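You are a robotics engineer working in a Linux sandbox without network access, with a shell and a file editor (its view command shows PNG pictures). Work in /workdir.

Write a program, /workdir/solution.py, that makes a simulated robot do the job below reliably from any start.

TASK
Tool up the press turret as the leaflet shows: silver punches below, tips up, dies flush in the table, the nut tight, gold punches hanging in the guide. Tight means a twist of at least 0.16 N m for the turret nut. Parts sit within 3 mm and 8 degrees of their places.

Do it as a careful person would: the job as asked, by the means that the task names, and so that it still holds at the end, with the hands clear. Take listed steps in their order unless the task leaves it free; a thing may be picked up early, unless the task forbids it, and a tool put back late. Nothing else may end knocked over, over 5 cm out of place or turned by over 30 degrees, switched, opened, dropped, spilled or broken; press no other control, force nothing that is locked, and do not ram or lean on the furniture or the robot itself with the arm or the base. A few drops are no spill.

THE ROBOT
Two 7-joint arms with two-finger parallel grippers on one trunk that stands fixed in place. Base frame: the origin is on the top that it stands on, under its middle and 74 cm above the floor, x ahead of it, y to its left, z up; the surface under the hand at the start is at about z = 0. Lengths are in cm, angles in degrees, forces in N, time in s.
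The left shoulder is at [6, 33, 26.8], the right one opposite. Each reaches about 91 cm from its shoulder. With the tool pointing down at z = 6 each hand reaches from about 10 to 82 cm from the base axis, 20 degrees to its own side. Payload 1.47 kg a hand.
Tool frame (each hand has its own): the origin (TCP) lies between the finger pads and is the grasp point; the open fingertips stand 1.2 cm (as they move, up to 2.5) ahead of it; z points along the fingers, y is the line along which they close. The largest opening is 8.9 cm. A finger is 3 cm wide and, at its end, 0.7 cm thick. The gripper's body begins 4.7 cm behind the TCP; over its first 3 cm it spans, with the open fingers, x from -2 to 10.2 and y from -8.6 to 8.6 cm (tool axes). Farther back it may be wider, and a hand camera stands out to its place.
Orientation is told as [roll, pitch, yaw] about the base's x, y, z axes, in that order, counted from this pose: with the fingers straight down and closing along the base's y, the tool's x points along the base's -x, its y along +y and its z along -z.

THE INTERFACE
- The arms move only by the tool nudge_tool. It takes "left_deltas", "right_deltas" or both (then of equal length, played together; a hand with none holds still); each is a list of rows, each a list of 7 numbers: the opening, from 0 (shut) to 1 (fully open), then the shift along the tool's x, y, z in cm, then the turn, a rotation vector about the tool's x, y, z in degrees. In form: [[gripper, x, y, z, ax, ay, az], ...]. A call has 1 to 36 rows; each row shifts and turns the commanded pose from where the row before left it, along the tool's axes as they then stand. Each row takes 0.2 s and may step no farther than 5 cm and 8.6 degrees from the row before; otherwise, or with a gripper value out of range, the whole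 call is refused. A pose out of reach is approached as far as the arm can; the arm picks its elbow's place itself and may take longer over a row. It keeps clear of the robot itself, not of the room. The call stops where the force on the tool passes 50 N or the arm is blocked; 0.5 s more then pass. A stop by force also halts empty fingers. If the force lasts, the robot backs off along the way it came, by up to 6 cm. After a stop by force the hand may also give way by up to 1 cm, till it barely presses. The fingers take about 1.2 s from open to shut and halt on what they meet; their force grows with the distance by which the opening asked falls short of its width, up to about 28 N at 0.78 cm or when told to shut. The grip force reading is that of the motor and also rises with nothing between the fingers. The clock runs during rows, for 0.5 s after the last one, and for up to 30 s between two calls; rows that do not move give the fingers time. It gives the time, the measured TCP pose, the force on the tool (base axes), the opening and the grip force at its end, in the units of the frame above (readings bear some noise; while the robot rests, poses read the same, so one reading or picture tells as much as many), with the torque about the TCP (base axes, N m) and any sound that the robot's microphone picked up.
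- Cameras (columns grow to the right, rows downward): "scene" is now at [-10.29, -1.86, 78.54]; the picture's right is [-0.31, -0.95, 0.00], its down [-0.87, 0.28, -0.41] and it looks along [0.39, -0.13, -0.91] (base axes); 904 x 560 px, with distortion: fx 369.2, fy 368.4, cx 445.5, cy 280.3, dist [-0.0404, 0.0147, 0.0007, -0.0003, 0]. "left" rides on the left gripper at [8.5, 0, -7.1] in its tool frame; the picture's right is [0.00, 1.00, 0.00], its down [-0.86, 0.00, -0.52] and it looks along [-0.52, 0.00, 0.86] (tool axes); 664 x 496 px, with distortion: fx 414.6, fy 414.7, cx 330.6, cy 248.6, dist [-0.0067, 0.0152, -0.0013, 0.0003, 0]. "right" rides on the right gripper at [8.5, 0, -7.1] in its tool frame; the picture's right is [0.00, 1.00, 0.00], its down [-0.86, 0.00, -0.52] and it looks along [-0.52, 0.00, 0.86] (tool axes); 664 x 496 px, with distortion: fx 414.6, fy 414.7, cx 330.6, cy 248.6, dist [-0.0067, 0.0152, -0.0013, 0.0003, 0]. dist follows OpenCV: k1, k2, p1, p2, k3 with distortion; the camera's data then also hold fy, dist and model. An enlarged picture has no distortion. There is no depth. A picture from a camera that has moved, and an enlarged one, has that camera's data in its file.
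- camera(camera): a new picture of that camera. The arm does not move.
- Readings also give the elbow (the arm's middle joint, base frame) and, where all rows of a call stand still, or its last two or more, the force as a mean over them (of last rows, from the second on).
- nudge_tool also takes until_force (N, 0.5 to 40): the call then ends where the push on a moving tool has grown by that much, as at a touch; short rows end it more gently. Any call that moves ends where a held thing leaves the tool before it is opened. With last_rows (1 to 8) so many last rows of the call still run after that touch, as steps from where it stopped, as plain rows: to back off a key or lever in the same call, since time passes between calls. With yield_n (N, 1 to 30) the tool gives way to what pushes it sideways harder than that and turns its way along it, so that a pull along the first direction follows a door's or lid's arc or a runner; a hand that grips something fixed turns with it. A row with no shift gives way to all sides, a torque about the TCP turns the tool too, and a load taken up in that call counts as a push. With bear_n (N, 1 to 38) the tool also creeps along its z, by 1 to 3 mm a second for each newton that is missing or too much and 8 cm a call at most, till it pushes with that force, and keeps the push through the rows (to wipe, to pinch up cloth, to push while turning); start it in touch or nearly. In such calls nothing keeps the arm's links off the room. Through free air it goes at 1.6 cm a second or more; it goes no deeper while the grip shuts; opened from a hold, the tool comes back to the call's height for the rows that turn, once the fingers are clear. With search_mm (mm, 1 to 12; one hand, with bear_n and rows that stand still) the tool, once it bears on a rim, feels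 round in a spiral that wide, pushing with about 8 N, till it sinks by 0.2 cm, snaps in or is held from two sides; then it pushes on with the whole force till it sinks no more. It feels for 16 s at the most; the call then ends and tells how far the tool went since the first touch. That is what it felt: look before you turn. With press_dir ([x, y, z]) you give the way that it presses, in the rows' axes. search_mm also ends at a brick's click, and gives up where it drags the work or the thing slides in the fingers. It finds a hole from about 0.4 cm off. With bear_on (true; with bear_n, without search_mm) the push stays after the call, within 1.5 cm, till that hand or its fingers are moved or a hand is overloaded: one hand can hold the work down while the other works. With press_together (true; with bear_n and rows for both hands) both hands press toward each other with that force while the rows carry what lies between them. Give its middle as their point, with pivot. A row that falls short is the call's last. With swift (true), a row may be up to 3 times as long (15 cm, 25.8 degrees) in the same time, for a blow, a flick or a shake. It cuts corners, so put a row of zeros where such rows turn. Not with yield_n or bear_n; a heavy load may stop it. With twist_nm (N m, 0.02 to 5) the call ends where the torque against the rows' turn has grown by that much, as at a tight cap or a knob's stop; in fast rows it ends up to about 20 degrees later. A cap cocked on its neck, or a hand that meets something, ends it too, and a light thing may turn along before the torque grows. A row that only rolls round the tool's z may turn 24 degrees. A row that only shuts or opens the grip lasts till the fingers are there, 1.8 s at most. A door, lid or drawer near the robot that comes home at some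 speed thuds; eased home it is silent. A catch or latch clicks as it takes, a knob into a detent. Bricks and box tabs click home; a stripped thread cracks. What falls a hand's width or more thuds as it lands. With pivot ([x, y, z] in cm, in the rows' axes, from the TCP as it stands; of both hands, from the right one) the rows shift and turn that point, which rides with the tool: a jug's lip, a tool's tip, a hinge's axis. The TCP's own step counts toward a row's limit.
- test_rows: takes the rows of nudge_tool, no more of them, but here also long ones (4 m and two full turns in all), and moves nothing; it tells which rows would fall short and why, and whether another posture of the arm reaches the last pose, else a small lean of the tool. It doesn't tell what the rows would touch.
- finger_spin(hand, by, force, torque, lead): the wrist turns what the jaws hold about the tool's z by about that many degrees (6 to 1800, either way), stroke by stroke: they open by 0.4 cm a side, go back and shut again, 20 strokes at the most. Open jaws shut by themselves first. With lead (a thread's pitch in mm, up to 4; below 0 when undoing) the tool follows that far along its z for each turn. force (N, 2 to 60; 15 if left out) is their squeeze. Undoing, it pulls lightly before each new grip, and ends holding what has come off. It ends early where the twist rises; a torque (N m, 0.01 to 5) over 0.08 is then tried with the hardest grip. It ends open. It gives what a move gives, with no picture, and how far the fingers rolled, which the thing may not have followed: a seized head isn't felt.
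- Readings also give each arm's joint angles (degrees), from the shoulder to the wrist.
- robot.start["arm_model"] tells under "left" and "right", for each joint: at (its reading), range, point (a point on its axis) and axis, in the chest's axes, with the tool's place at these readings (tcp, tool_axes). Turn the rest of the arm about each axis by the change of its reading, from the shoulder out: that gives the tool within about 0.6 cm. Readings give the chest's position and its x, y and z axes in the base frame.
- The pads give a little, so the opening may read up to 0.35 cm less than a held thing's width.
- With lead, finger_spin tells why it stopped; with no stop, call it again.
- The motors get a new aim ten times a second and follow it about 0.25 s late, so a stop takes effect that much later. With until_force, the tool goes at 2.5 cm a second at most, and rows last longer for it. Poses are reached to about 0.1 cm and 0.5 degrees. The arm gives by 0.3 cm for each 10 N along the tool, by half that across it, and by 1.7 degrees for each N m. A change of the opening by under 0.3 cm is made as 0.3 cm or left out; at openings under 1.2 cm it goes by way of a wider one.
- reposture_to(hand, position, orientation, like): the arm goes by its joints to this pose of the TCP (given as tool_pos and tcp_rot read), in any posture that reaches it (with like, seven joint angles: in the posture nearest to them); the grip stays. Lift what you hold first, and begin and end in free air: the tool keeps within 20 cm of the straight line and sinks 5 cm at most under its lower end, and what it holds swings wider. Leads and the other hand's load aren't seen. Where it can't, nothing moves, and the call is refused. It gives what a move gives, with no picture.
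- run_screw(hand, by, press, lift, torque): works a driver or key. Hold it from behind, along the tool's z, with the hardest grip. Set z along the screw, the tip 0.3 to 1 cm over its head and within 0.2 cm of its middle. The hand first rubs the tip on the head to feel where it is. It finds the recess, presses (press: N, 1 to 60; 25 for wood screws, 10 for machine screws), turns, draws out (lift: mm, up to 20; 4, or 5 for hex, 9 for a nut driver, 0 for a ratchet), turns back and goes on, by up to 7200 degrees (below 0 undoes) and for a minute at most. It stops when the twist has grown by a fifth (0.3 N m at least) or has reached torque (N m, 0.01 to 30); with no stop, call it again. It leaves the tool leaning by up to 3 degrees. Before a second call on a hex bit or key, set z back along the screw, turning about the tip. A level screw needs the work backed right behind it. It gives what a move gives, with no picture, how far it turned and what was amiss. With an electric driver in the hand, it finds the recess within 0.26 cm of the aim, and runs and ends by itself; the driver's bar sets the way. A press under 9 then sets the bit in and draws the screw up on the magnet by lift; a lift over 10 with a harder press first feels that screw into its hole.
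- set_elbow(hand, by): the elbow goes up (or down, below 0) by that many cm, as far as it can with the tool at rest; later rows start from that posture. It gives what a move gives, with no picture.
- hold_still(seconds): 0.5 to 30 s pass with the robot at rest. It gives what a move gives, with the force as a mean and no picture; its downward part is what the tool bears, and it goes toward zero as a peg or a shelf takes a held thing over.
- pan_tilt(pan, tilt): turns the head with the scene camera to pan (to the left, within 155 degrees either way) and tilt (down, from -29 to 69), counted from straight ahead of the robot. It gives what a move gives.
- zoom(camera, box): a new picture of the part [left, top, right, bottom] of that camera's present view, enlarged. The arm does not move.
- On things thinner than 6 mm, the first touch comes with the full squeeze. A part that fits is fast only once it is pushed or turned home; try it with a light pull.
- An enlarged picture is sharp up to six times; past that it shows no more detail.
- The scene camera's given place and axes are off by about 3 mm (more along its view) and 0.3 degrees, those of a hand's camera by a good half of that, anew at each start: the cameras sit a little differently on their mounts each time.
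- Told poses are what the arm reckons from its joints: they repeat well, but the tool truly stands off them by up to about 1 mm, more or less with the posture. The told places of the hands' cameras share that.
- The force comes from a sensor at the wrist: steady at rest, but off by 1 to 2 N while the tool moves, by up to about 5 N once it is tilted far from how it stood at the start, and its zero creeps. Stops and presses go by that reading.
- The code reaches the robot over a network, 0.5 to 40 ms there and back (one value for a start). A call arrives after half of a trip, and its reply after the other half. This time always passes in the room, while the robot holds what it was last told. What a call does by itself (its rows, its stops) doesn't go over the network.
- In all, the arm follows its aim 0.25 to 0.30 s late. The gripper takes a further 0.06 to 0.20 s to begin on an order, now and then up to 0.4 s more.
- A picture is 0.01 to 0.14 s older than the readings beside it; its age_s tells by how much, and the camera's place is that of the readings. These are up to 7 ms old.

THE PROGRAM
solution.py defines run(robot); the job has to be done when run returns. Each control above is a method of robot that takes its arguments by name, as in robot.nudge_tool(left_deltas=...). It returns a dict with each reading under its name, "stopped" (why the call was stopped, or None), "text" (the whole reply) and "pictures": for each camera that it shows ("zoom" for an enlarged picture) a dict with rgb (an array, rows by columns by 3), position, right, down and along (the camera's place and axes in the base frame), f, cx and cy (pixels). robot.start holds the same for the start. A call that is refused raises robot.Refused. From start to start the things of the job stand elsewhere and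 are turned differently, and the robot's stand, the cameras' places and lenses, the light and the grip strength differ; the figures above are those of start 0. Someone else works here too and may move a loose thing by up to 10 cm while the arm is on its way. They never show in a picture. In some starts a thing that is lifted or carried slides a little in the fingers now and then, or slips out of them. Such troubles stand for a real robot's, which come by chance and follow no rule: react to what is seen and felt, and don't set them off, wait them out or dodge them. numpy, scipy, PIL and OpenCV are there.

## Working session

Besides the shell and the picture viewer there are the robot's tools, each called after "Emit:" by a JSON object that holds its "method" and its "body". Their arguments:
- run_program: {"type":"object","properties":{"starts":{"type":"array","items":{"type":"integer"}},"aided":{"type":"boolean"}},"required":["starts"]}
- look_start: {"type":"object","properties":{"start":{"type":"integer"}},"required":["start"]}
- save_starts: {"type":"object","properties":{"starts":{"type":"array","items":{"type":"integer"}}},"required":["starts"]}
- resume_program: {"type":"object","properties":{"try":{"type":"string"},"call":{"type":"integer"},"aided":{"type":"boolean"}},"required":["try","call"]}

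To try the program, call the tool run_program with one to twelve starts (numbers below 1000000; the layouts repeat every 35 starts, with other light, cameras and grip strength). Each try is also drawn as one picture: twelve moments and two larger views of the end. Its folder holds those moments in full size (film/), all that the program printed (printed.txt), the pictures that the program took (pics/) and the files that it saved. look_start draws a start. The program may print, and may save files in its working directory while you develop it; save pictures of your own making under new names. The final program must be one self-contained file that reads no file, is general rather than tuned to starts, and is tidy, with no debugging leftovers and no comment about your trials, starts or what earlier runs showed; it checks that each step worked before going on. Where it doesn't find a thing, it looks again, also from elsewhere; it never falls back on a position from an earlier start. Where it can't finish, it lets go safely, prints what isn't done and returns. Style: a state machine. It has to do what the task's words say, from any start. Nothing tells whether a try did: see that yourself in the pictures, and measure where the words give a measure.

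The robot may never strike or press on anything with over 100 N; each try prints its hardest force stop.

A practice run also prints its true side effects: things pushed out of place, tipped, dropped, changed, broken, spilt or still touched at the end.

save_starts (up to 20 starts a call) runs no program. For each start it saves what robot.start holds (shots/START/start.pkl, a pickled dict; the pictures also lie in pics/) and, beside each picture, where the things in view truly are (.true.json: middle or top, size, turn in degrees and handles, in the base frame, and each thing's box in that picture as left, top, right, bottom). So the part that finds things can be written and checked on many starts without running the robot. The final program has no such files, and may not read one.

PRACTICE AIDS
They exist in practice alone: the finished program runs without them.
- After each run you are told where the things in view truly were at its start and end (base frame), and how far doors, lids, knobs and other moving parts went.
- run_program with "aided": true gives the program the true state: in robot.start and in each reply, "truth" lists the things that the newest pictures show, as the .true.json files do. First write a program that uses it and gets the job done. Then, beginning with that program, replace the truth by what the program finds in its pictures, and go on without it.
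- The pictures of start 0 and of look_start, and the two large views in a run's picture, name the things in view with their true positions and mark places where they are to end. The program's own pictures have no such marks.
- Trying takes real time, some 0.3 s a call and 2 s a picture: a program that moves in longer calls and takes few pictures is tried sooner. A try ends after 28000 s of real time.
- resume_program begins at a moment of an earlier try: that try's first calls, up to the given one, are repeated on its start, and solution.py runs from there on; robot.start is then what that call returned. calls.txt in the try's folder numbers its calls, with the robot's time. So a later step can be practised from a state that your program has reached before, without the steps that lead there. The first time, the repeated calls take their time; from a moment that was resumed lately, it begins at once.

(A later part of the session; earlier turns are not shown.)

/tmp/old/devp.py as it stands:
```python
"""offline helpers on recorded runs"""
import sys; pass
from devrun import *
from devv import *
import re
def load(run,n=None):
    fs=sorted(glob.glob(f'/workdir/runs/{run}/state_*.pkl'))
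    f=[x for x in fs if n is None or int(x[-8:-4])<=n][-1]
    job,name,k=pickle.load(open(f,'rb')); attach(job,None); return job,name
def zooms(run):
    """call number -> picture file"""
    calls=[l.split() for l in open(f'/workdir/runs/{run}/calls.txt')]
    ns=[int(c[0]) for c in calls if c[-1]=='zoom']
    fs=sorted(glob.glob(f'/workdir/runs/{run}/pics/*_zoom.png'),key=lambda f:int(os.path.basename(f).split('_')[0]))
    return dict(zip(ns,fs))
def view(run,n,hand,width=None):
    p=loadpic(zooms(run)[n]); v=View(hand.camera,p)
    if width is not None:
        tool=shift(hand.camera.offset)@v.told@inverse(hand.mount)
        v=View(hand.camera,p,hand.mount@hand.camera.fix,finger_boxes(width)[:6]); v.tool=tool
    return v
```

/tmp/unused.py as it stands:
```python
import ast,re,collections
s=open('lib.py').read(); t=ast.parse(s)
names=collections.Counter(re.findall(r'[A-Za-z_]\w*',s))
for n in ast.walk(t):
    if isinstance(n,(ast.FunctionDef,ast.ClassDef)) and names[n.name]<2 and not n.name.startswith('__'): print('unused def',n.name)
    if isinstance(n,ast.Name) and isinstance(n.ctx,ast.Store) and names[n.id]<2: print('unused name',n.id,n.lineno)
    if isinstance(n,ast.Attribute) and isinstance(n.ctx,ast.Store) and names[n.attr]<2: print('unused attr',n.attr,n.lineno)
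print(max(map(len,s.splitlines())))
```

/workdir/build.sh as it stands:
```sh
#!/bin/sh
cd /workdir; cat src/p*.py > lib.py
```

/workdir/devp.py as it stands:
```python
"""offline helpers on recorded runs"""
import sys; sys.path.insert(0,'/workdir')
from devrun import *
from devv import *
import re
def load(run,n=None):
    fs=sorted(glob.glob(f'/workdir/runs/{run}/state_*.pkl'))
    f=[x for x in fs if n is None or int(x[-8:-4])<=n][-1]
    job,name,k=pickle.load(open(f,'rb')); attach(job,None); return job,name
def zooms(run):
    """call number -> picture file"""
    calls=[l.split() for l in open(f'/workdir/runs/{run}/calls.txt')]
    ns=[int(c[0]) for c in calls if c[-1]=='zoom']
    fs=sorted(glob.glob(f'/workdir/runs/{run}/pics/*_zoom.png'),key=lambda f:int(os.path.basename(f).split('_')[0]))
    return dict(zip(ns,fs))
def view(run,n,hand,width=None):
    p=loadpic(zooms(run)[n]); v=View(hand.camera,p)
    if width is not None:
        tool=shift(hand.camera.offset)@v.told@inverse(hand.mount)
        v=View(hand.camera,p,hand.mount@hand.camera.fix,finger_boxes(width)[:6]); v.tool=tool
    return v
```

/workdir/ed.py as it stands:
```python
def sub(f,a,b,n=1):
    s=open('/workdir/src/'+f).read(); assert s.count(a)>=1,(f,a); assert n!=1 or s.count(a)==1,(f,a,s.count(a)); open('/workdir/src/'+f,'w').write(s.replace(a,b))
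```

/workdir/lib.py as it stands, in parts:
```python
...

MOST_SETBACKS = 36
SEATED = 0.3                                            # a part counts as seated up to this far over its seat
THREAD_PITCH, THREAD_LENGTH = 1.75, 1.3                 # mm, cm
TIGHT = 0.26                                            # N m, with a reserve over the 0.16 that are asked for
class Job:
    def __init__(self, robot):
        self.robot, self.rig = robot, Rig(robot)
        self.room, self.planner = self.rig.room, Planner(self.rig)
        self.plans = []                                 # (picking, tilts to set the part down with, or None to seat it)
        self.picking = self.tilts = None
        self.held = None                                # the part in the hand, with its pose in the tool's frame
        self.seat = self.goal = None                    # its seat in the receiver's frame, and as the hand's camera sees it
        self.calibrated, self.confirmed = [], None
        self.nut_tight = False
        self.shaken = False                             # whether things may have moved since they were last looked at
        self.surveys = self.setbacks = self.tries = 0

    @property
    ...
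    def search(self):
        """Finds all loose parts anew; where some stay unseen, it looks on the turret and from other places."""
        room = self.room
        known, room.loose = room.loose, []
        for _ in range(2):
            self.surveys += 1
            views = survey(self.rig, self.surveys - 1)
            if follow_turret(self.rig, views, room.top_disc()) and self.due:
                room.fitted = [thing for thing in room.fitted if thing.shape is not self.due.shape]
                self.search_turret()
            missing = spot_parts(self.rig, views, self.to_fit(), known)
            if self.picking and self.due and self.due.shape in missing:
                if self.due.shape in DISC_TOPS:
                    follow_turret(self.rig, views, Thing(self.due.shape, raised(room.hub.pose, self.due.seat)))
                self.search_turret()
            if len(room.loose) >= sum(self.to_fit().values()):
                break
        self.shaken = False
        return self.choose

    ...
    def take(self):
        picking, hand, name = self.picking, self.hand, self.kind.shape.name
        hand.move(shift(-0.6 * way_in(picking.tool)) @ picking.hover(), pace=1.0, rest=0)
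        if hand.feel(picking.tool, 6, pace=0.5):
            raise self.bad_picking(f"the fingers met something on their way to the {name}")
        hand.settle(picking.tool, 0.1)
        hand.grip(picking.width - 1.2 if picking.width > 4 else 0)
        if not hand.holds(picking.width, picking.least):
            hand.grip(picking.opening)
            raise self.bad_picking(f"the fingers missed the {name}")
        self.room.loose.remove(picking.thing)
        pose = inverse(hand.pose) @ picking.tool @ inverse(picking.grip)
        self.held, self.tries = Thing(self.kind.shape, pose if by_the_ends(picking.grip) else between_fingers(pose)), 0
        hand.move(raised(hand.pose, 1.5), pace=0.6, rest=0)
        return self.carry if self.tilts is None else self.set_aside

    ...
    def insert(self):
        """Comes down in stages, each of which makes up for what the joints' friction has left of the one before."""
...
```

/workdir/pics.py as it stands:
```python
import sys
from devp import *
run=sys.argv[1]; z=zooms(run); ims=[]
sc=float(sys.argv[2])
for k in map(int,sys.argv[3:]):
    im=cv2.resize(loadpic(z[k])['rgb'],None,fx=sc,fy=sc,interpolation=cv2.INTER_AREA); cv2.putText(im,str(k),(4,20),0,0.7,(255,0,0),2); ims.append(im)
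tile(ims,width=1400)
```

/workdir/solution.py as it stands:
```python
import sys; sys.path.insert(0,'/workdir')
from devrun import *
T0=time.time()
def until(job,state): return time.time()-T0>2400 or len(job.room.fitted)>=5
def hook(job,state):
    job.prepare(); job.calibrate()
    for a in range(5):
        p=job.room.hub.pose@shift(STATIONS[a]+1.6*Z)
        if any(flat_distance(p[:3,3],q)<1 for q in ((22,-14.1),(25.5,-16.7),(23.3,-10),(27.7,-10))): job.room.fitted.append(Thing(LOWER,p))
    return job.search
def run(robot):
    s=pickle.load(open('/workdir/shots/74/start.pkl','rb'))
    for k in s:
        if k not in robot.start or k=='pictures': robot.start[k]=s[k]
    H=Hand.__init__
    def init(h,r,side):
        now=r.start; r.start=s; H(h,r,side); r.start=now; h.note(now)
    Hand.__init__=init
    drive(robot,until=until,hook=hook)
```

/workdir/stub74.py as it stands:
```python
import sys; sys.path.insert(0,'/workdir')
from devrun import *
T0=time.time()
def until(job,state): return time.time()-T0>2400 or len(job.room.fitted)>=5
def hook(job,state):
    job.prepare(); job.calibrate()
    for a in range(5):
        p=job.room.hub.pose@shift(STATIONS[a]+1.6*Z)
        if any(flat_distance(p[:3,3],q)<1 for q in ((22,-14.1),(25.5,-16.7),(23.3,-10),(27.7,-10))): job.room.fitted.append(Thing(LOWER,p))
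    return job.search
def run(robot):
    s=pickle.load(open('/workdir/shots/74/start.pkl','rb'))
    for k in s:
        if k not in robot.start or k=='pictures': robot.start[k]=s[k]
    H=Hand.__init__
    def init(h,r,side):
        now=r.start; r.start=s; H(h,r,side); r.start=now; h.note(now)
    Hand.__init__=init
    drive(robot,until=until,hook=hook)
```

```bash
cd /workdir && python3 - <<'E'
import sys; sys.path.insert(0,'/workdir')
from devp import *
z=zooms('040_start74')
print([(k,os.path.basename(v)[:4]) for k,v in z.items() if 520<k<680])
E
sed -n 596,622p runs/040_start74/calls.txt | tr '\n' ';'
```

```text
[(531, '579_'), (538, '586_'), (549, '597_'), (560, '609_'), (567, '616_'), (574, '623_'), (579, '629_'), (594, '644_'), (595, '645_'), (596, '646_'), (597, '647_'), (602, '652_'), (603, '653_'), (604, '654_'), (605, '655_'), (611, '661_'), (612, '662_'), (613, '663_'), (614, '664_'), (619, '669_'), (620, '670_'), (621, '671_'), (622, '672_'), (627, '678_'), (628, '679_'), (629, '680_'), (630, '681_'), (652, '703_'), (653, '704_'), (654, '705_'), (655, '706_'), (671, '723_')]
596 734.1 s zoom;597 734.2 s zoom;598 734.4 s test_rows;599 736.0 s nudge_tool;600 737.4 s nudge_tool;601 738.4 s nudge_tool;602 738.4 s zoom;603 738.5 s zoom;604 738.5 s zoom;605 738.6 s zoom;606 738.8 s test_rows;607 740.4 s nudge_tool;608 741.8 s nudge_tool;609 743.0 s set_elbow;610 744.0 s nudge_tool;611 744.0 s zoom;612 744.1 s zoom;613 744.2 s zoom;614 744.2 s zoom;615 744.4 s test_rows;616 746.0 s nudge_tool;617 747.4 s nudge_tool;618 748.4 s nudge_tool;619 748.4 s zoom;620 748.5 s zoom;621 748.6 s zoom;622 748.7 s zoom;
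```

```bash
cd /workdir && sed -n 574,595p runs/040_start74/calls.txt | tr '\n' ';'; python3 pics.py 040_start74 0.6 549 560 567 574 579
```

```text
574 709.8 s zoom;575 710.8 s nudge_tool;576 713.5 s nudge_tool;577 714.9 s nudge_tool;578 716.1 s nudge_tool;579 716.1 s zoom;580 717.4 s test_rows;581 718.6 s nudge_tool;582 720.2 s nudge_tool;583 721.8 s nudge_tool;584 723.4 s nudge_tool;585 725.0 s nudge_tool;586 726.1 s nudge_tool;587 726.9 s nudge_tool;588 728.6 s nudge_tool;589 728.8 s test_rows;590 729.8 s nudge_tool;591 731.4 s nudge_tool;592 733.0 s nudge_tool;593 733.9 s nudge_tool;594 734.0 s zoom;595 734.0 s zoom;
```

View /workdir/tmp/a.png

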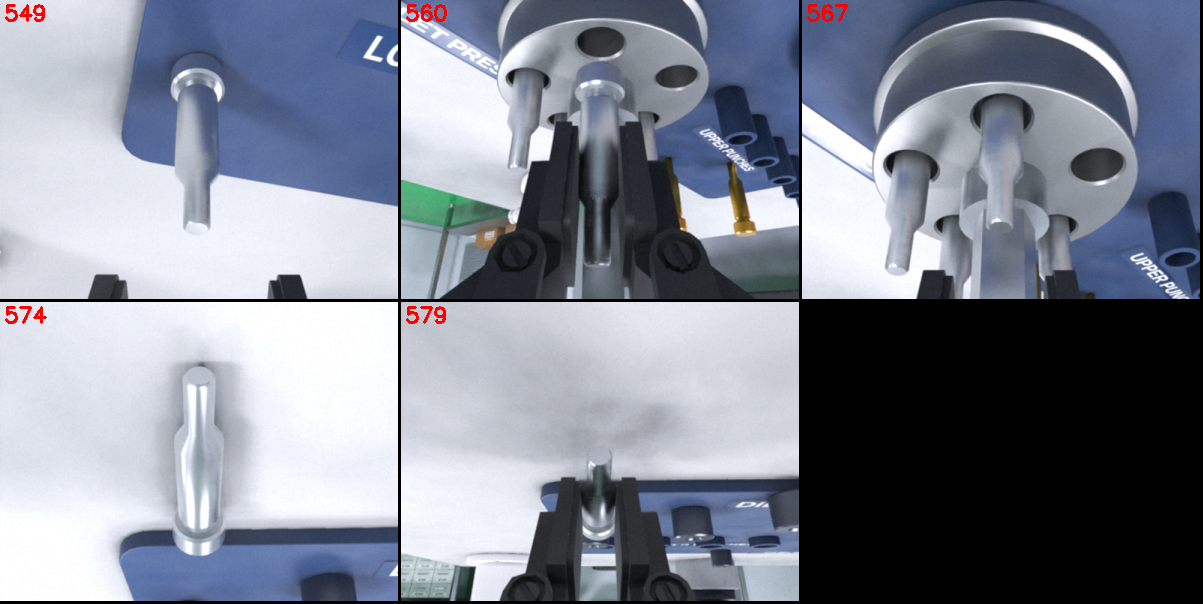

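Emit:
{"method": "resume_program", "body": {"try": "040_start74", "call": 588, "aided": true}}

```text
start 74: the program ran to its end; ended at 1256 s after 465 calls; force stops 0; side effects: none; picture: runs/042_start74/film.png
truly, at the start (base frame, cm): die table middle [39.1, -23.3, 4.4], turned -80.0 degrees; punch guide middle [37.4, -40.2, 2.6], turned -90.0 degrees; lower punch middle [32.2, -2.7, 4.2], turned -169.0 degrees; turret die middle [20.1, 3.7, 1.7], turned 111.0 degrees; upper punch middle [20.4, -22.1, 4.2], turned 163.0 degrees; lower punch middle [25.1, -0.5, 4.2], turned 50.0 degrees; turret die middle [36.5, 18.2, 1.7], turned -121.0 degrees; upper punch middle [20.2, -26.7, 4.2], turned -45.0 degrees; lower punch middle [47.5, 17.5, 0.8], turned -88.0 degrees; turret die middle [39.4, 11.8, 1.7], turned 93.0 degrees; upper punch middle [19.7, -31.2, 4.2], turned 170.0 degrees; lower punch middle [23.4, 10.0, 4.2], turned -19.0 degrees; turret die middle [42.2, -6.6, 1.7], turned 29.0 degrees; lower punch middle [22.3, 18.7, 4.2], turned -43.0 degrees; turret die middle [42.4, 7.0, 1.7], turned -115.0 degrees; turret nut middle [36.5, -9.9, 1.7], turned 52.0 degrees
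truly, at the end (base frame, cm): die table middle [39.1, -23.3, 4.4], turned -80.0 degrees; punch guide middle [37.4, -40.2, 2.6], turned -90.0 degrees; lower punch middle [22.0, -14.1, 5.8], turned 14.0 degrees; turret die middle [20.1, 3.7, 1.7], turned 111.0 degrees; upper punch middle [20.4, -22.1, 4.2], turned 163.0 degrees; lower punch middle [25.5, -16.7, 5.8], turned -85.0 degrees; turret die middle [36.5, 18.2, 1.7], turned -121.0 degrees; upper punch middle [20.2, -26.7, 4.2], turned -45.0 degrees; lower punch middle [29.0, -14.2, 5.8], turned 113.0 degrees; turret die middle [39.4, 11.8, 1.7], turned 93.0 degrees; upper punch middle [19.7, -31.2, 4.2], turned 170.0 degrees; lower punch middle [23.3, -10.0, 5.8], turned 143.0 degrees; turret die middle [42.2, -6.6, 1.7], turned 29.0 degrees; upper punch middle [24.1, -36.1, 4.2], turned -49.0 degrees; lower punch middle [27.7, -10.0, 5.8], turned -6.0 degrees; turret die middle [42.4, 7.0, 1.7], turned -115.0 degrees
left: {'die table': 1, 'die': 5, 'punch guide': 1, 'nut': 1, 'upper punch': 5} setbacks 1.75 real 732 {'low': 46.82, 'nudge_tool': 241, 'reposture_to': 2, 'pan_tilt': 1, 'zoom': 76, 'test_rows': 47, 'set_elbow': 98}
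```

```bash
cd /workdir; grep -v -E "TRUTH|^     [a-z]+ (punch|table|guide) |^     (die|nut) " runs/042_start74/log.txt | cut -c1-220 | head -120
```

```text
      best find_fixtures mat: [ 29.92 -13.19   0.81] lean 0.0 score 0.48/0.00
      best find_fixtures leaflet: [ 48.99 -18.27   0.01] lean 0.0 score 0.51/0.07
      best find_fixtures hub: [ 25.82 -13.31   0.54] lean 0.1 score 0.75/0.00
      feel [21] at [ 25.86 -13.32  37.85] err [ 0.04 -0.01  0.05] F [ 0.5 -0.2  0.1] T [0.03 0.06 0.  ] w 8.88 
      feel [30] at [ 25.81 -13.29  37.7 ] err [-0.    0.02 -0.1 ] F [ 0.4 -0.1 -0.2] T [0.01 0.05 0.  ] w 8.88 
      feel [34] at [ 25.83 -13.3   25.31] err [0.01 0.01 0.01] F [0.5 0.  0. ] T [ 0.01  0.06 -0.01] w 8.88 
      feel [43] at [ 25.81 -13.21  25.31] err [-0.    0.1   0.01] F [0.5 0.1 0. ] T [-0.01  0.06  0.  ] w 8.88 
      feel [57] at [ 25.88 -13.33  25.29] err [ 0.07 -0.02 -0.01] F [0.5 0.2 0. ] T [-0.04  0.06  0.  ] w 8.88 
      feel [62] at [ 25.8  -13.34  37.76] err [-0.02 -0.03 -0.04] F [ 0.6 -0.1 -0.4] T [0.01 0.09 0.  ] w 8.88 
      best calibrate hub: [ 25.41 -13.03   0.8 ] lean 0.1 score 0.60/0.00
      feel [75] at [ 22.98 -60.    38.79] err [-0.03  0.01  0.01] F [ 0.5 -0.1 -0.2] T [0.01 0.06 0.  ] w 8.88 
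      feel [90] at [ 25.45 -13.04  37.78] err [ 0.04 -0.01 -0.02] F [-0.8  0.3 -0.7] T [-0.06 -0.13  0.  ] w 8.84 
      feel [97] at [ 25.43 -13.01  37.87] err [0.02 0.02 0.07] F [-0.4  0.3 -0.4] T [-0.07 -0.05  0.01] w 8.84 
      feel [101] at [ 25.39 -13.04  25.35] err [-0.03 -0.01  0.05] F [-0.7  0.  -0.4] T [-0.03 -0.11  0.  ] w 8.84 
      feel [108] at [ 25.44 -12.98  25.29] err [ 0.03  0.05 -0.01] F [-0.4  0.  -0.5] T [-0.03 -0.08  0.  ] w 8.84 
      feel [115] at [ 25.43 -13.05  25.29] err [ 0.02 -0.02 -0.01] F [-0.5  0.1 -0.5] T [-0.03 -0.08  0.01] w 8.84 
      feel [120] at [ 25.39 -13.    37.81] err [-0.02  0.04  0.01] F [-0.6  0.4 -0.5] T [-0.07 -0.11  0.  ] w 8.84 
      best calibrate hub: [ 25.45 -12.93   0.8 ] lean 0.1 score 0.59/0.00
== [121] t=856 real=151 search  left
      feel [126] at [26.86 21.61 31.4 ] err [0.06 0.05 0.04] F [-1.7 -0.2 -2.2] T [-0.09 -0.07  0.05] w 8.84 
      feel [134] at [40.6   9.97 31.28] err [ 0.01 -0.03 -0.09] F [-1.5  0.1 -1.9] T [-0.17 -0.1   0.1 ] w 8.84 
      feel [142] at [27.1  -4.43 31.38] err [0.09 0.01 0.02] F [-1.7 -0.4 -2.5] T [-0.08 -0.04  0.05] w 8.84 
      feel [150] at [ 40.83 -16.93  31.36] err [ 0.03  0.06 -0.  ] F [-1.2  0.2 -2. ] T [-0.19 -0.06  0.09] w 8.84 
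      feel [158] at [ 25.91 -30.08  31.32] err [ 0.    0.03 -0.05] F [-1.2  0.  -1.9] T [-0.15 -0.08  0.08] w 8.84 
      feel [181] at [22.99 59.97 38.68] err [-0.02 -0.02 -0.1 ] F [-0.6  0.1 -0.4] T [-0.04 -0.1   0.  ] w 8.84 
      feel [187] at [ 36.02 -45.28  31.37] err [-0.05  0.    0.  ] F [0.4 0.1 1.1] T [ 0.02  0.11 -0.03] w 8.88 
      fit survey mat: [ 29.92 -13.1    0.8 ] lean 0.0 yaw 0.0 score 0.87/0.00 moved [ 0.    0.09 -0.  ] [-0.   -0.   -0.46]
      fit follow_turret hub: [ 25.41 -13.09   1.09] lean 0.0 yaw -89.9 score 0.63/0.00 moved [-0.   -0.06  0.29] [-0.   -0.02 -0.16]
      feel [198] at [ 23.05 -59.99  38.76] err [ 0.04  0.02 -0.02] F [0.3 0.2 0. ] T [-0.03  0.04 -0.02] w 8.88 
      feel [213] at [12.03  5.24 26.23] err [ 0.07 -0.02  0.02] F [-0.4  0.   0.6] T [-0.04 -0.04 -0.01] w 8.84 
      feel [232] at [10.95  5.57 26.34] err [ 0.02  0.06 -0.  ] F [-1.9 -0.6 -2.1] T [-0.04 -0.1   0.03] w 8.84 
      feel [240] at [-0.27 10.42 24.39] err [-0.02 -0.01  0.01] F [-0.6 -0.2 -0.2] T [ 0.   -0.11  0.  ] w 8.84 
      examine [7.79 3.71 0.79] -> ('lower punch', array([7.82, 3.78, 0.82]), 95)
== [241] t=993 real=350 choose  left
     plan lower punch [7.82 3.78 0.82] left yaw 158 lean 35 3.4 [0]
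== [241] t=993 real=352 approach  left
   [242] test: left hand would fall short: row 12, 13, 14, 15, 16, 17, 18, 19, 20, 21, 22, 23, 24, 25, 26, 27, 28, 29, 30, 31, 32, 33, 34, 35 (row 12: the arm would meet the robot's body; short by 0.6 cm and 6.0 degrees;
   [243] test: left hand would fall short: row 13 (row 13: the arm would meet the robot's body; short by 1.7 cm and 0.0 degrees; no clear posture reaches the last pose from here; it does with the tool turned by [-9.0, 4.
      feel [262] at [23.09 59.97 38.82] err [ 0.08 -0.02  0.04] F [-0.9 -0.2 -0.2] T [ 0.   -0.14 -0.01] w 3.4 
   [263] test: right hand would fall short: row 21 (row 21: the arm would meet the robot's body; short by 2.4 cm and 0.0 degrees; no clear posture reaches the last pose from here; it does with the tool turned by [-12.0, 
== [263] t=1024 real=386 choose  right
     plan lower punch [7.82 3.78 0.82] right yaw -22 lean 50 3.4 [0]
== [263] t=1024 real=388 approach  right
   [264] test: right hand would fall short: row 20 (row 20: the arm would meet the robot's body; short by 1.7 cm and 0.0 degrees; no clear posture reaches the last pose from here; it does with the tool turned by [-9.0, 4
   [265] test: right hand would fall short: row 20 (row 20: the arm would meet the robot's body; short by 1.7 cm and 0.0 degrees; no clear posture reaches the last pose from here; it does with the tool turned by [-9.0, 4
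== [265] t=1024 real=391 choose  right
choose: there is no room to take a lower punch
== [265] t=1024 real=395 recover  right
== [266] t=1030 real=399 search  right
      feel [276] at [ 23.73 -40.97  31.38] err [-0.02  0.    0.02] F [ 0.8 -0.7 -0.3] T [ 0.08  0.1  -0.09] w 8.88 
      feel [286] at [ 39.2  -26.93  31.36] err [ 0.07  0.02 -0.  ] F [0.4 0.2 0.6] T [ 0.02  0.06 -0.05] w 8.88 
      feel [297] at [ 20.12 -13.96  31.36] err [-0.01 -0.    0.  ] F [ 0.7 -0.5  0.6] T [ 0.12  0.1  -0.03] w 8.88 
      feel [305] at [37.8  -1.32 31.4 ] err [ 0.   -0.05  0.04] F [ 0.5 -0.2  0.9] T [ 0.05  0.1  -0.02] w 8.88 
      feel [316] at [20.13  6.76 31.34] err [ 0.04 -0.02 -0.02] F [1.3 0.9 0.1] T [-0.12  0.15  0.04] w 8.88 
      feel [324] at [39.06 19.8  31.37] err [-0.03  0.02  0.01] F [1.5 0.8 0.2] T [-0.12  0.19  0.06] w 8.88 
      fit survey mat: [ 29.93 -13.08   0.8 ] lean 0.0 yaw 0.0 score 0.84/0.00 moved [ 0.02  0.02 -0.  ] [-0.    0.    0.03]
      fit follow_turret hub: [ 25.43 -13.07   1.06] lean 0.0 yaw -89.9 score 0.63/0.00 moved [ 0.02 -0.04  0.26] [ 0.02 -0.01 -0.18]
      feel [346] at [ 23.   -60.03  38.69] err [-0.01 -0.02 -0.09] F [ 0.8  0.4 -0.2] T [-0.06  0.1  -0.01] w 8.88 
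      feel [358] at [12.11  5.26 26.32] err [ 0.07 -0.01  0.05] F [0.  0.1 1. ] T [-0.07  0.02  0.  ] w 8.88 
      feel [375] at [10.98  5.59 26.4 ] err [-0.01  0.07  0.  ] F [-1.5 -0.5 -1.6] T [-0.04 -0.08  0.03] w 8.88 
      feel [385] at [-0.18 10.41 24.41] err [ 0.01 -0.03 -0.03] F [-0.6 -0.1  0.1] T [-0.03 -0.11  0.01] w 8.88 
      examine [7.85 3.73 0.84] -> ('lower punch', array([7.83, 3.77, 0.81]), 95)
== [386] t=1141 real=545 choose  left
     plan lower punch [7.83 3.77 0.81] left yaw -22 lean 50 3.4 [0]
== [386] t=1141 real=547 approach  left
      feel [391] at [8.84 3.37 8.89] err [-0.07  0.04 -0.06] F [-1.8 -1.1 -1.7] T [ 0.14  0.02 -0.17] w 3.36 
== [391] t=1156 real=563 sight  left
      best sight lower punch: [4.68 5.08 1.1 ] lean 95.2 score 0.59/0.65
== [392] t=1156 real=564 take  left
      feel [394] at [8.91 3.35 2.89] err [-0.01 -0.02 -0.03] F [-1.6 -1.4 -1.7] T [ 0.16  0.04 -0.2 ] w 3.36 
      settle [394] at [8.91 3.35 2.89] err [-0.01 -0.02 -0.03] F [-1.6 -1.4 -1.7] T [ 0.16  0.04 -0.2 ] w 3.36 
      grip [395] at [8.88 3.37 2.91] err  F [-1.9 -1.5 -1.9] T [ 0.17  0.04 -0.21] w 1.4 
== [396] t=1162 real=571 set_aside lower punch left
      fit in_fingers lower punch: [4.74 5.14 2.52] lean 95.2 yaw 157.0 score 0.39/0.39 moved [-0.    0.06 -0.01] [-0.01  0.03 -0.28]
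      best in_fingers lower punch: [4.74 5.15 2.49] lean 94.7 score 0.39/0.40
      feel [407] at [19.9  12.02  7.18] err [0.06 0.04 0.01] F [ 0.7 -0.1  1.2] T [-0.22  0.18  0.07] w 1.4 
   [408] nudge_tool: ["stopped in row 19 (left hand): the force on the tool changed by as much as was asked; the commanded pose now lies on the row's line, as far along as the tool got"]
      feel [408] at [19.84 11.92  5.15] err [ 0.   -0.06  0.58] F [ 0.6 -0.3  2.6] T [-0.23  0.21  0.09] w 1.4 stopped in row 19 (left hand): the force on the tool changed by as much as was asked; the commanded pose now 
      grip [409] at [19.84 11.92  5.15] err  F [ 1.1 -0.2  2. ] T [-0.2   0.22  0.11] w 2.2 
      feel [420] at [17.48 10.98 29.61] err [-0.04 -0.06 -0.02] F [-1.2 -0.3 -0.8] T [-0.01 -0.17  0.01] w 8.88 
      feel [425] at [20.14  9.59 29.68] err [-0.02  0.06  0.06] F [-0.9  0.2 -0.1] T [-0.06 -0.13  0.03] w 8.88 
      feel [439] at [25.13 15.43 29.61] err [ 0.03 -0.03 -0.01] F [-0.1  0.   0.8] T [-0.04 -0.01  0.  ] w 8.88 
      examine [20.92 13.92  4.2 ] -> ('lower punch', array([20.97, 13.92,  4.2 ]), 0)
== [440] t=1214 real=649 choose  left
     plan lower punch [20.97 13.92  4.2 ] left yaw 116 lean 25 3.4 None
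== [440] t=1214 real=649 approach  left
      feel [446] at [21.45 13.16 12.42] err [0.07 0.05 0.  ] F [-0.6 -0.7 -0.2] T [ 0.07 -0.09 -0.04] w 3.4 
== [446] t=1224 real=659 sight  left
      best sight lower punch: [20.95 13.82  0.8 ] lean 0.0 score 0.67/0.65
== [447] t=1224 real=659 take  left
      feel [449] at [21.32 13.04  6.37] err [-0.04  0.04 -0.04] F [-0.8 -0.6 -0.3] T [ 0.06 -0.13 -0.06] w 3.4 
      settle [449] at [21.32 13.04  6.37] err [-0.04  0.04 -0.04] F [-0.8 -0.6 -0.3] T [ 0.06 -0.13 -0.06] w 3.4 
      grip [450] at [21.33 12.9   6.47] err  F [-0.5 -1.  -0.3] T [ 0.09 -0.09 -0.05] w 1.4 
== [451] t=1230 real=671 carry lower punch left
      feel [457] at [ 29.78 -14.41  12.24] err [-0.15  0.01  0.17] F [-1.2 -0.8 -1.8] T [ 0.09 -0.12 -0.07] w 1.4 
== [457] t=1244 real=694 line_up lower punch left
      fit in_fingers lower punch: [ 28.87 -14.12   6.54] lean 1.0 yaw 165.2 score 0.52/0.50 moved [-0.03  0.02  0.01] [ 0.88 -0.29  0.  ]
      best in_fingers lower punch: [ 28.77 -14.08   6.45] lean 1.2 score 0.56/0.62
      fit line_up hub: [ 25.41 -13.05   0.87] lean 0.0 yaw -90.1 score 0.49/0.00 moved [-0.   -0.02  0.07] [ 0.   -0.01 -0.34]
== [458] t=1244 real=696 insert lower punch left
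      feel [462] at [ 29.94 -14.44   8.09] err [-0.03 -0.05  0.06] F [-0.9 -0.9 -1.9] T [ 0.09 -0.11 -0.06] w 1.4 
== [462] t=1252 real=718 release lower punch left
      grip [463] at [ 29.94 -14.44   8.1 ] err  F [-1.2 -0.8 -1.3] T [ 0.09 -0.1  -0.06] w 2.2 
== [464] t=1256 real=731 check  left
      best over_seat lower punch: [ 28.95 -14.25   2.35] lean 0.1 score 0.76/0.76
```

```bash
cd /workdir && cat > /tmp/e2.py <<'E'
import sys; sys.path.insert(0,'/workdir')
from ed import sub
sub('pa_job.py','''MOST_SETBACKS = 36
''','''MOST_SETBACKS = 36
MOST_SEARCHES = 6                                       # in a row, without getting hold of a part
''')
sub('pa_job.py','''        self.surveys = self.setbacks = self.tries = 0
''','''        self.surveys = self.searches = self.setbacks = self.tries = 0
''')
sub('pa_job.py','''        room = self.room
        known, room.loose = room.loose, []
''','''        if self.searches >= MOST_SEARCHES:
            return self.give_up
        room, self.searches = self.room, self.searches + 1
        known, room.loose = room.loose, []
''')
sub('pa_job.py','''        self.room.loose.remove(picking.thing)
''','''        self.room.loose.remove(picking.thing)
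        self.searches = 0
''')
E
python3 /tmp/e2.py && ./build.sh && python3 /tmp/unused.py && cp lib.py solution.py && python3 -c "import solution; print('ok')" && mkdir -p bak/src_13 && cp src/* bak/src_13/; grep -n -B2 -A22 "def give_up" lib.py | head -40
```

```text
138
ok
2035-        return self.report
2036-
2037:    def give_up(self):
2038-        if self.still_held():
2039-            self.put_down()
2040-        if self.hand:
2041-            self.hand.rise()
2042-        self.rig.use(None)
2043-        return self.report
2044-
2045-    def report(self):
2046-        left = ", ".join(f"{count} x {shape.name}" for shape, count in self.to_fit().items())
2047-        print(f"Not done: {left} not fitted." if left else "The turret is tooled up.")
2048-
2049-
2050-def run(robot):
2051-    job = Job(robot)
2052-    state = job.prepare
2053-    while state:
2054-        state = job.step(state)
```

Emit:
{"method": "save_starts", "body": {"starts": [74]}}

```text
shots/74: start.pkl, pics/000_scene.true.json, pics/000_right.true.json, pics/000_left.true.json
```

Emit:
{"method": "run_program", "body": {"starts": [86,90,95,101,109,114], "aided": false}}

```text
start 86: the program ran to its end; ended at 1866 s after 1401 calls; force stops 0; side effects: none; picture: runs/044_start86/film.png
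truly, at the start (base frame, cm): die table middle [40.6, -26.8, 4.4], turned -91.0 degrees; punch guide middle [37.4, -40.2, 2.6], turned -90.0 degrees; lower punch middle [24.0, 0.8, 4.2], turned -161.0 degrees; turret die middle [43.9, 10.7, 1.3], turned -151.0 degrees; upper punch middle [28.8, -23.5, 4.2], turned -90.0 degrees; lower punch middle [20.9, -3.1, 4.2], turned -157.0 degrees; turret die middle [39.0, -18.1, 1.7], turned 83.0 degrees; upper punch middle [22.3, -32.2, 4.2], turned 151.0 degrees; lower punch middle [20.4, 13.7, 4.2], turned -118.0 degrees; turret die middle [37.2, -12.4, 1.7], turned -51.0 degrees; upper punch middle [28.8, -33.5, 4.2], turned -90.0 degrees; lower punch middle [39.4, 9.2, 4.2], turned 35.0 degrees; turret die middle [44.0, 20.0, 1.3], turned 157.0 degrees; upper punch middle [24.5, -25.8, 4.2], turned 46.0 degrees; lower punch middle [33.0, 14.3, 4.2], turned -147.0 degrees; turret die middle [34.7, 6.7, 1.7], turned 165.0 degrees
truly, at the end (base frame, cm): die table middle [25.5, -13.0, 10.2], turned -162.0 degrees; punch guide middle [25.5, -13.0, 15.6], turned -18.0 degrees; turret die middle [27.7, -10.0, 8.7], turned -149.0 degrees; upper punch middle [23.4, -10.0, 13.4], turned -97.0 degrees; turret die middle [23.3, -10.0, 8.7], turned -96.0 degrees; upper punch middle [27.8, -10.0, 13.4], turned -174.0 degrees; turret die middle [22.0, -14.2, 8.7], turned 93.0 degrees; upper punch middle [25.5, -16.7, 13.4], turned -71.0 degrees; lower punch middle [22.0, -14.1, 5.8], turned -75.0 degrees; turret die middle [29.0, -14.2, 8.7], turned -95.0 degrees; upper punch middle [22.0, -14.2, 13.4], turned 40.0 degrees; upper punch middle [29.1, -14.1, 13.4], turned -31.0 degrees; turret nut middle [25.5, -13.0, 18.3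], turned -109.0 degrees
carry: the left hand met something on its way down
set_aside: the left hand met something on its way down
set_aside: the left hand met something on its way down
set_aside: the left hand met something on its way down
set_aside: there was no good place for the die
carry: the left hand did not get through: stopped in row 5 (left hand): the held thing left the tool; the commanded pose is now the measured one
The turret is tooled up.

start 90: the program ran to its end; ended at 1536 s after 1060 calls; force stops 0; side effects: none; picture: runs/044_start90/film.png
truly, at the start (base frame, cm): die table middle [37.4, -26.5, 4.4], turned -90.0 degrees; punch guide middle [37.4, -40.2, 2.6], turned -90.0 degrees; lower punch middle [23.7, -23.7, 4.2], turned 6.0 degrees; turret die middle [43.9, -13.2, 1.4], turned -8.0 degrees; upper punch middle [34.0, -2.2, 4.2], turned 89.0 degrees; lower punch middle [33.9, -14.9, 4.2], turned -71.0 degrees; turret die middle [43.8, -18.0, 1.4], turned 113.0 degrees; upper punch middle [27.0, -3.3, 4.2], turned -94.0 degrees; lower punch middle [37.9, -8.2, 4.2], turned -153.0 degrees; turret die middle [31.9, 4.8, 1.7], turned 35.0 degrees; upper punch middle [19.3, -31.7, 4.2], turned -26.0 degrees; lower punch middle [42.7, 7.1, 4.2], turned -166.0 degrees; turret die middle [42.0, -5.6, 1.7], turned -12.0 degrees; upper punch middle [23.7, -34.4, 4.2], turned -25.0 degrees; lower punch middle [19.9, 16.2, 4.2], turned -132.0 degrees; turret die middle [42.9, 21.1, 1.4], turned 40.0 degrees
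truly, at the end (base frame, cm): die table middle [25.5, -13.0, 10.2], turned -90.0 degrees; punch guide middle [25.5, -13.0, 15.6], turned -19.0 degrees; lower punch middle [29.0, -14.1, 5.8], turned 27.0 degrees; turret die middle [29.0, -14.1, 8.7], turned 36.0 degrees; upper punch middle [22.0, -14.1, 13.4], turned 78.0 degrees; lower punch middle [27.7, -10.0, 5.8], turned 10.0 degrees; turret die middle [27.7, -10.0, 8.7], turned -123.0 degrees; upper punch middle [23.4, -10.0, 13.4], turned -35.0 degrees; lower punch middle [22.0, -14.1, 5.8], turned 134.0 degrees; turret die middle [25.5, -16.7, 8.7], turned -33.0 degrees; upper punch middle [29.0, -14.2, 13.4], turned -87.0 degrees; lower punch middle [25.4, -16.7, 5.8], turned -165.0 degrees; turret die middle [23.3, -10.0, 8.7], turned -64.0 degrees; upper punch middle [25.5, -16.7, 13.4], turned -152.0 degrees; turret die middle [22.0, -14.1, 8.7], turned 5.0 degrees; upper punch middle [27.7, -10.0, 13.4], turned 94.0 degrees
The turret is tooled up.

start 95: the program ran to its end; ended at 1444 s after 1024 calls; force stops 0; side effects: none; picture: runs/044_start95/film.png
truly, at the start (base frame, cm): die table middle [40.5, 5.5, 4.4], turned -21.0 degrees; punch guide middle [37.4, -10.2, 2.6], turned -90.0 degrees; lower punch middle [26.3, 33.0, 4.2], turned -74.0 degrees; turret die middle [37.5, 26.5, 1.7], turned -90.0 degrees; upper punch middle [19.8, -6.8, 4.2], turned -151.0 degrees; lower punch middle [31.9, 32.7, 4.2], turned -78.0 degrees; turret die middle [41.9, 33.7, 1.7], turned 153.0 degrees; upper punch middle [24.5, 1.6, 4.2], turned 125.0 degrees; turret die middle [42.8, 40.1, 1.7], turned -120.0 degrees; upper punch middle [19.0, 6.0, 4.2], turned 126.0 degrees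; lower punch middle [33.2, 36.8, 4.2], turned 152.0 degrees; upper punch middle [25.1, -5.5, 4.2], turned -39.0 degrees; turret die middle [35.6, 41.0, 1.7], turned 102.0 degrees; upper punch middle [20.0, -13.9, 4.2], turned 21.0 degrees; turret nut middle [40.8, 18.3, 1.7], turned 136.0 degrees; turret leaflet middle [58.5, 17.0, 13.3], turned -90.0 degrees
truly, at the end (base frame, cm): die table middle [25.5, 17.0, 10.2], turned 53.0 degrees; punch guide middle [25.5, 17.0, 15.6], turned -91.0 degrees; lower punch middle [29.0, 15.9, 5.8], turned -34.0 degrees; turret die middle [22.0, 15.9, 8.7], turned 144.0 degrees; upper punch middle [27.8, 20.0, 13.4], turned -142.0 degrees; lower punch middle [25.5, 13.3, 5.8], turned -83.0 degrees; turret die middle [23.4, 20.1, 8.7], turned -59.0 degrees; upper punch middle [25.5, 13.3, 13.4], turned 120.0 degrees; turret die middle [25.5, 13.4, 8.7], turned 19.0 degrees; upper punch middle [22.0, 15.9, 13.4], turned 31.0 degrees; lower punch middle [22.0, 15.9, 5.8], turned 129.0 degrees; turret die middle [29.1, 15.9, 8.7], turned -91.0 degrees; upper punch middle [23.4, 20.1, 13.4], turned -88.0 degrees; turret die middle [27.8, 20.0, 8.7], turned -175.0 degrees; upper punch middle [29.1, 15.8, 13.4], turned 111.0 degrees; turret nut middle [25.5, 17.0, 18.3], turned 147.0 degrees
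approach: the right hand did not get through: stopped in row 5 (left hand): the arm was blocked (arm near the other arm); the commanded pose is now the measured one
The turret is tooled up.

start 101: the program ran to its end; ended at 1244 s after 857 calls; force stops 0; side effects: none; picture: runs/044_start101/film.png
truly, at the start (base frame, cm): die table middle [40.6, -6.7, 4.4], turned -66.0 degrees; punch guide middle [37.4, -20.2, 2.6], turned -90.0 degrees; lower punch middle [20.4, -11.2, 4.2], turned 126.0 degrees; turret die middle [41.5, 25.9, 1.7], turned -77.0 degrees; upper punch middle [21.5, -2.2, 4.2], turned 51.0 degrees; lower punch middle [34.1, 14.7, 4.2], turned -177.0 degrees; turret die middle [42.2, 20.1, 1.7], turned -87.0 degrees; upper punch middle [21.6, 18.6, 4.2], turned 178.0 degrees; lower punch middle [38.1, 15.7, 4.2], turned -149.0 degrees; turret die middle [43.9, 35.4, 1.4], turned -126.0 degrees; upper punch middle [26.2, -6.8, 4.2], turned 18.0 degrees; lower punch middle [33.9, 24.3, 4.2], turned 15.0 degrees; turret die middle [35.2, 39.8, 1.7], turned -37.0 degrees; upper punch middle [19.1, -18.6, 4.2], turned -136.0 degrees; lower punch middle [25.0, 35.8, 4.2], turned -19.0 degrees; turret die middle [41.7, 30.4, 1.7], turned 10.0 degrees
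truly, at the end (base frame, cm): die table middle [25.5, 7.0, 10.2], turned -18.0 degrees; punch guide middle [25.5, 7.0, 15.6], turned -89.0 degrees; turret die middle [22.0, 5.9, 8.7], turned -169.0 degrees; upper punch middle [25.5, 3.4, 13.4], turned 59.0 degrees; lower punch middle [29.0, 5.9, 5.8], turned 166.0 degrees; turret die middle [23.3, 10.0, 8.7], turned -144.0 degrees; upper punch middle [29.1, 5.9, 13.4], turned 101.0 degrees; lower punch middle [27.6, 10.0, 5.8], turned -93.0 degrees; turret die middle [29.0, 5.9, 8.7], turned -130.0 degrees; upper punch middle [22.0, 5.8, 13.4], turned 3.0 degrees; lower punch middle [22.0, 5.8, 5.8], turned -151.0 degrees; turret die middle [25.5, 3.3, 8.7], turned 163.0 degrees; upper punch middle [27.7, 10.1, 13.4], turned -168.0 degrees; turret die middle [27.6, 10.0, 8.7], turned 142.0 degrees; upper punch middle [23.3, 10.1, 13.4], turned 16.0 degrees; turret nut middle [25.5, 7.0, 18.3], turned 40.0 degrees
The turret is tooled up.

start 109: the program ran to its end; ended at 1374 s after 974 calls; force stops 0; side effects: none; picture: runs/044_start109/film.png
truly, at the start (base frame, cm): die table middle [39.1, -23.3, 4.4], turned -80.0 degrees; punch guide middle [37.4, -40.2, 2.6], turned -90.0 degrees; lower punch middle [32.2, -2.7, 4.2], turned -169.0 degrees; turret die middle [20.1, 3.7, 1.7], turned 111.0 degrees; upper punch middle [20.4, -22.1, 4.2], turned 163.0 degrees; lower punch middle [25.1, -0.5, 4.2], turned 50.0 degrees; turret die middle [36.5, 18.2, 1.7], turned -121.0 degrees; upper punch middle [20.2, -26.7, 4.2], turned -46.0 degrees; lower punch middle [47.5, 17.5, 0.8], turned -88.0 degrees; turret die middle [39.4, 11.8, 1.7], turned 93.0 degrees; upper punch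 middle [19.7, -31.2, 4.2], turned 170.0 degrees; lower punch middle [23.4, 10.0, 4.2], turned -19.0 degrees; turret die middle [42.2, -6.6, 1.7], turned 29.0 degrees; upper punch middle [24.1, -36.1, 4.2], turned -49.0 degrees; lower punch middle [22.3, 18.7, 4.2], turned -44.0 degrees; turret die middle [42.4, 7.0, 1.7], turned -115.0 degrees
truly, at the end (base frame, cm): die table middle [25.5, -13.0, 10.2], turned -90.0 degrees; punch guide middle [25.5, -13.0, 15.6], turned -90.0 degrees; lower punch middle [22.0, -14.1, 5.8], turned -173.0 degrees; turret die middle [25.5, -16.7, 8.7], turned 171.0 degrees; upper punch middle [29.1, -14.1, 13.4], turned -126.0 degrees; lower punch middle [25.5, -16.7, 5.8], turned -2.0 degrees; turret die middle [29.0, -14.1, 8.7], turned -135.0 degrees; upper punch middle [25.6, -16.7, 13.4], turned -148.0 degrees; lower punch middle [29.0, -14.1, 5.8], turned 121.0 degrees; turret die middle [27.7, -10.0, 8.7], turned 165.0 degrees; upper punch middle [27.7, -10.0, 13.4], turned -166.0 degrees; turret die middle [22.0, -14.1, 8.7], turned 51.0 degrees; upper punch middle [23.4, -10.0, 13.4], turned 6.0 degrees; turret die middle [23.4, -9.9, 8.7], turned 118.0 degrees; upper punch middle [22.1, -14.1, 13.4], turned -115.0 degrees; turret nut middle [25.5, -13.0, 18.3], turned 86.0 degrees
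The turret is tooled up.

start 114: the program ran to its end; ended at 1409 s after 1012 calls; force stops 0; side effects: none; picture: runs/044_start114/film.png
truly, at the start (base frame, cm): die table middle [37.4, -16.5, 4.4], turned -90.0 degrees; punch guide middle [37.4, -30.2, 2.6], turned -90.0 degrees; lower punch middle [19.2, 5.3, 4.2], turned -18.0 degrees; turret die middle [42.9, 9.1, 1.7], turned 9.0 degrees; upper punch middle [20.7, -27.8, 4.2], turned -147.0 degrees; lower punch middle [35.1, 10.3, 4.2], turned -8.0 degrees; turret die middle [19.6, 14.7, 1.7], turned -141.0 degrees; upper punch middle [26.4, -22.7, 4.2], turned -155.0 degrees; lower punch middle [25.7, 19.0, 4.2], turned 141.0 degrees; turret die middle [39.0, 14.4, 1.7], turned -156.0 degrees; upper punch middle [22.2, -15.4, 4.2], turned -139.0 degrees; lower punch middle [41.9, 22.0, 4.2], turned -73.0 degrees; turret die middle [43.8, 4.6, 1.4], turned 169.0 degrees; upper punch middle [20.5, -19.4, 4.2], turned 160.0 degrees; lower punch middle [19.4, 26.7, 4.2], turned 55.0 degrees; turret die middle [44.0, 28.8, 1.3], turned -105.0 degrees
truly, at the end (base frame, cm): die table middle [25.5, -3.0, 10.2], turned -90.0 degrees; punch guide middle [25.5, -3.0, 15.6], turned -18.0 degrees; turret die middle [23.4, 0.0, 8.7], turned 9.0 degrees; upper punch middle [27.7, 0.1, 13.4], turned -100.0 degrees; turret die middle [22.0, -4.1, 8.7], turned 29.0 degrees; upper punch middle [22.0, -4.2, 13.4], turned -97.0 degrees; lower punch middle [22.0, -4.1, 5.8], turned -32.0 degrees; turret die middle [25.5, -6.7, 8.7], turned 44.0 degrees; upper punch middle [25.5, -6.7, 13.4], turned -68.0 degrees; lower punch middle [25.5, -6.7, 5.8], turned 135.0 degrees; turret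 die middle [29.0, -4.1, 8.7], turned -20.0 degrees; upper punch middle [23.4, 0.0, 13.4], turned 49.0 degrees; lower punch middle [29.0, -4.2, 5.8], turned 86.0 degrees; turret die middle [27.7, 0.0, 8.7], turned 117.0 degrees; upper punch middle [29.1, -4.2, 13.4], turned 94.0 degrees; turret nut middle [25.5, -3.0, 18.3], turned 23.0 degrees
take: the left hand did not get through: stopped in row 3 (left hand): the held thing left the tool; the commanded pose is now the measured one
The turret is tooled up.
```

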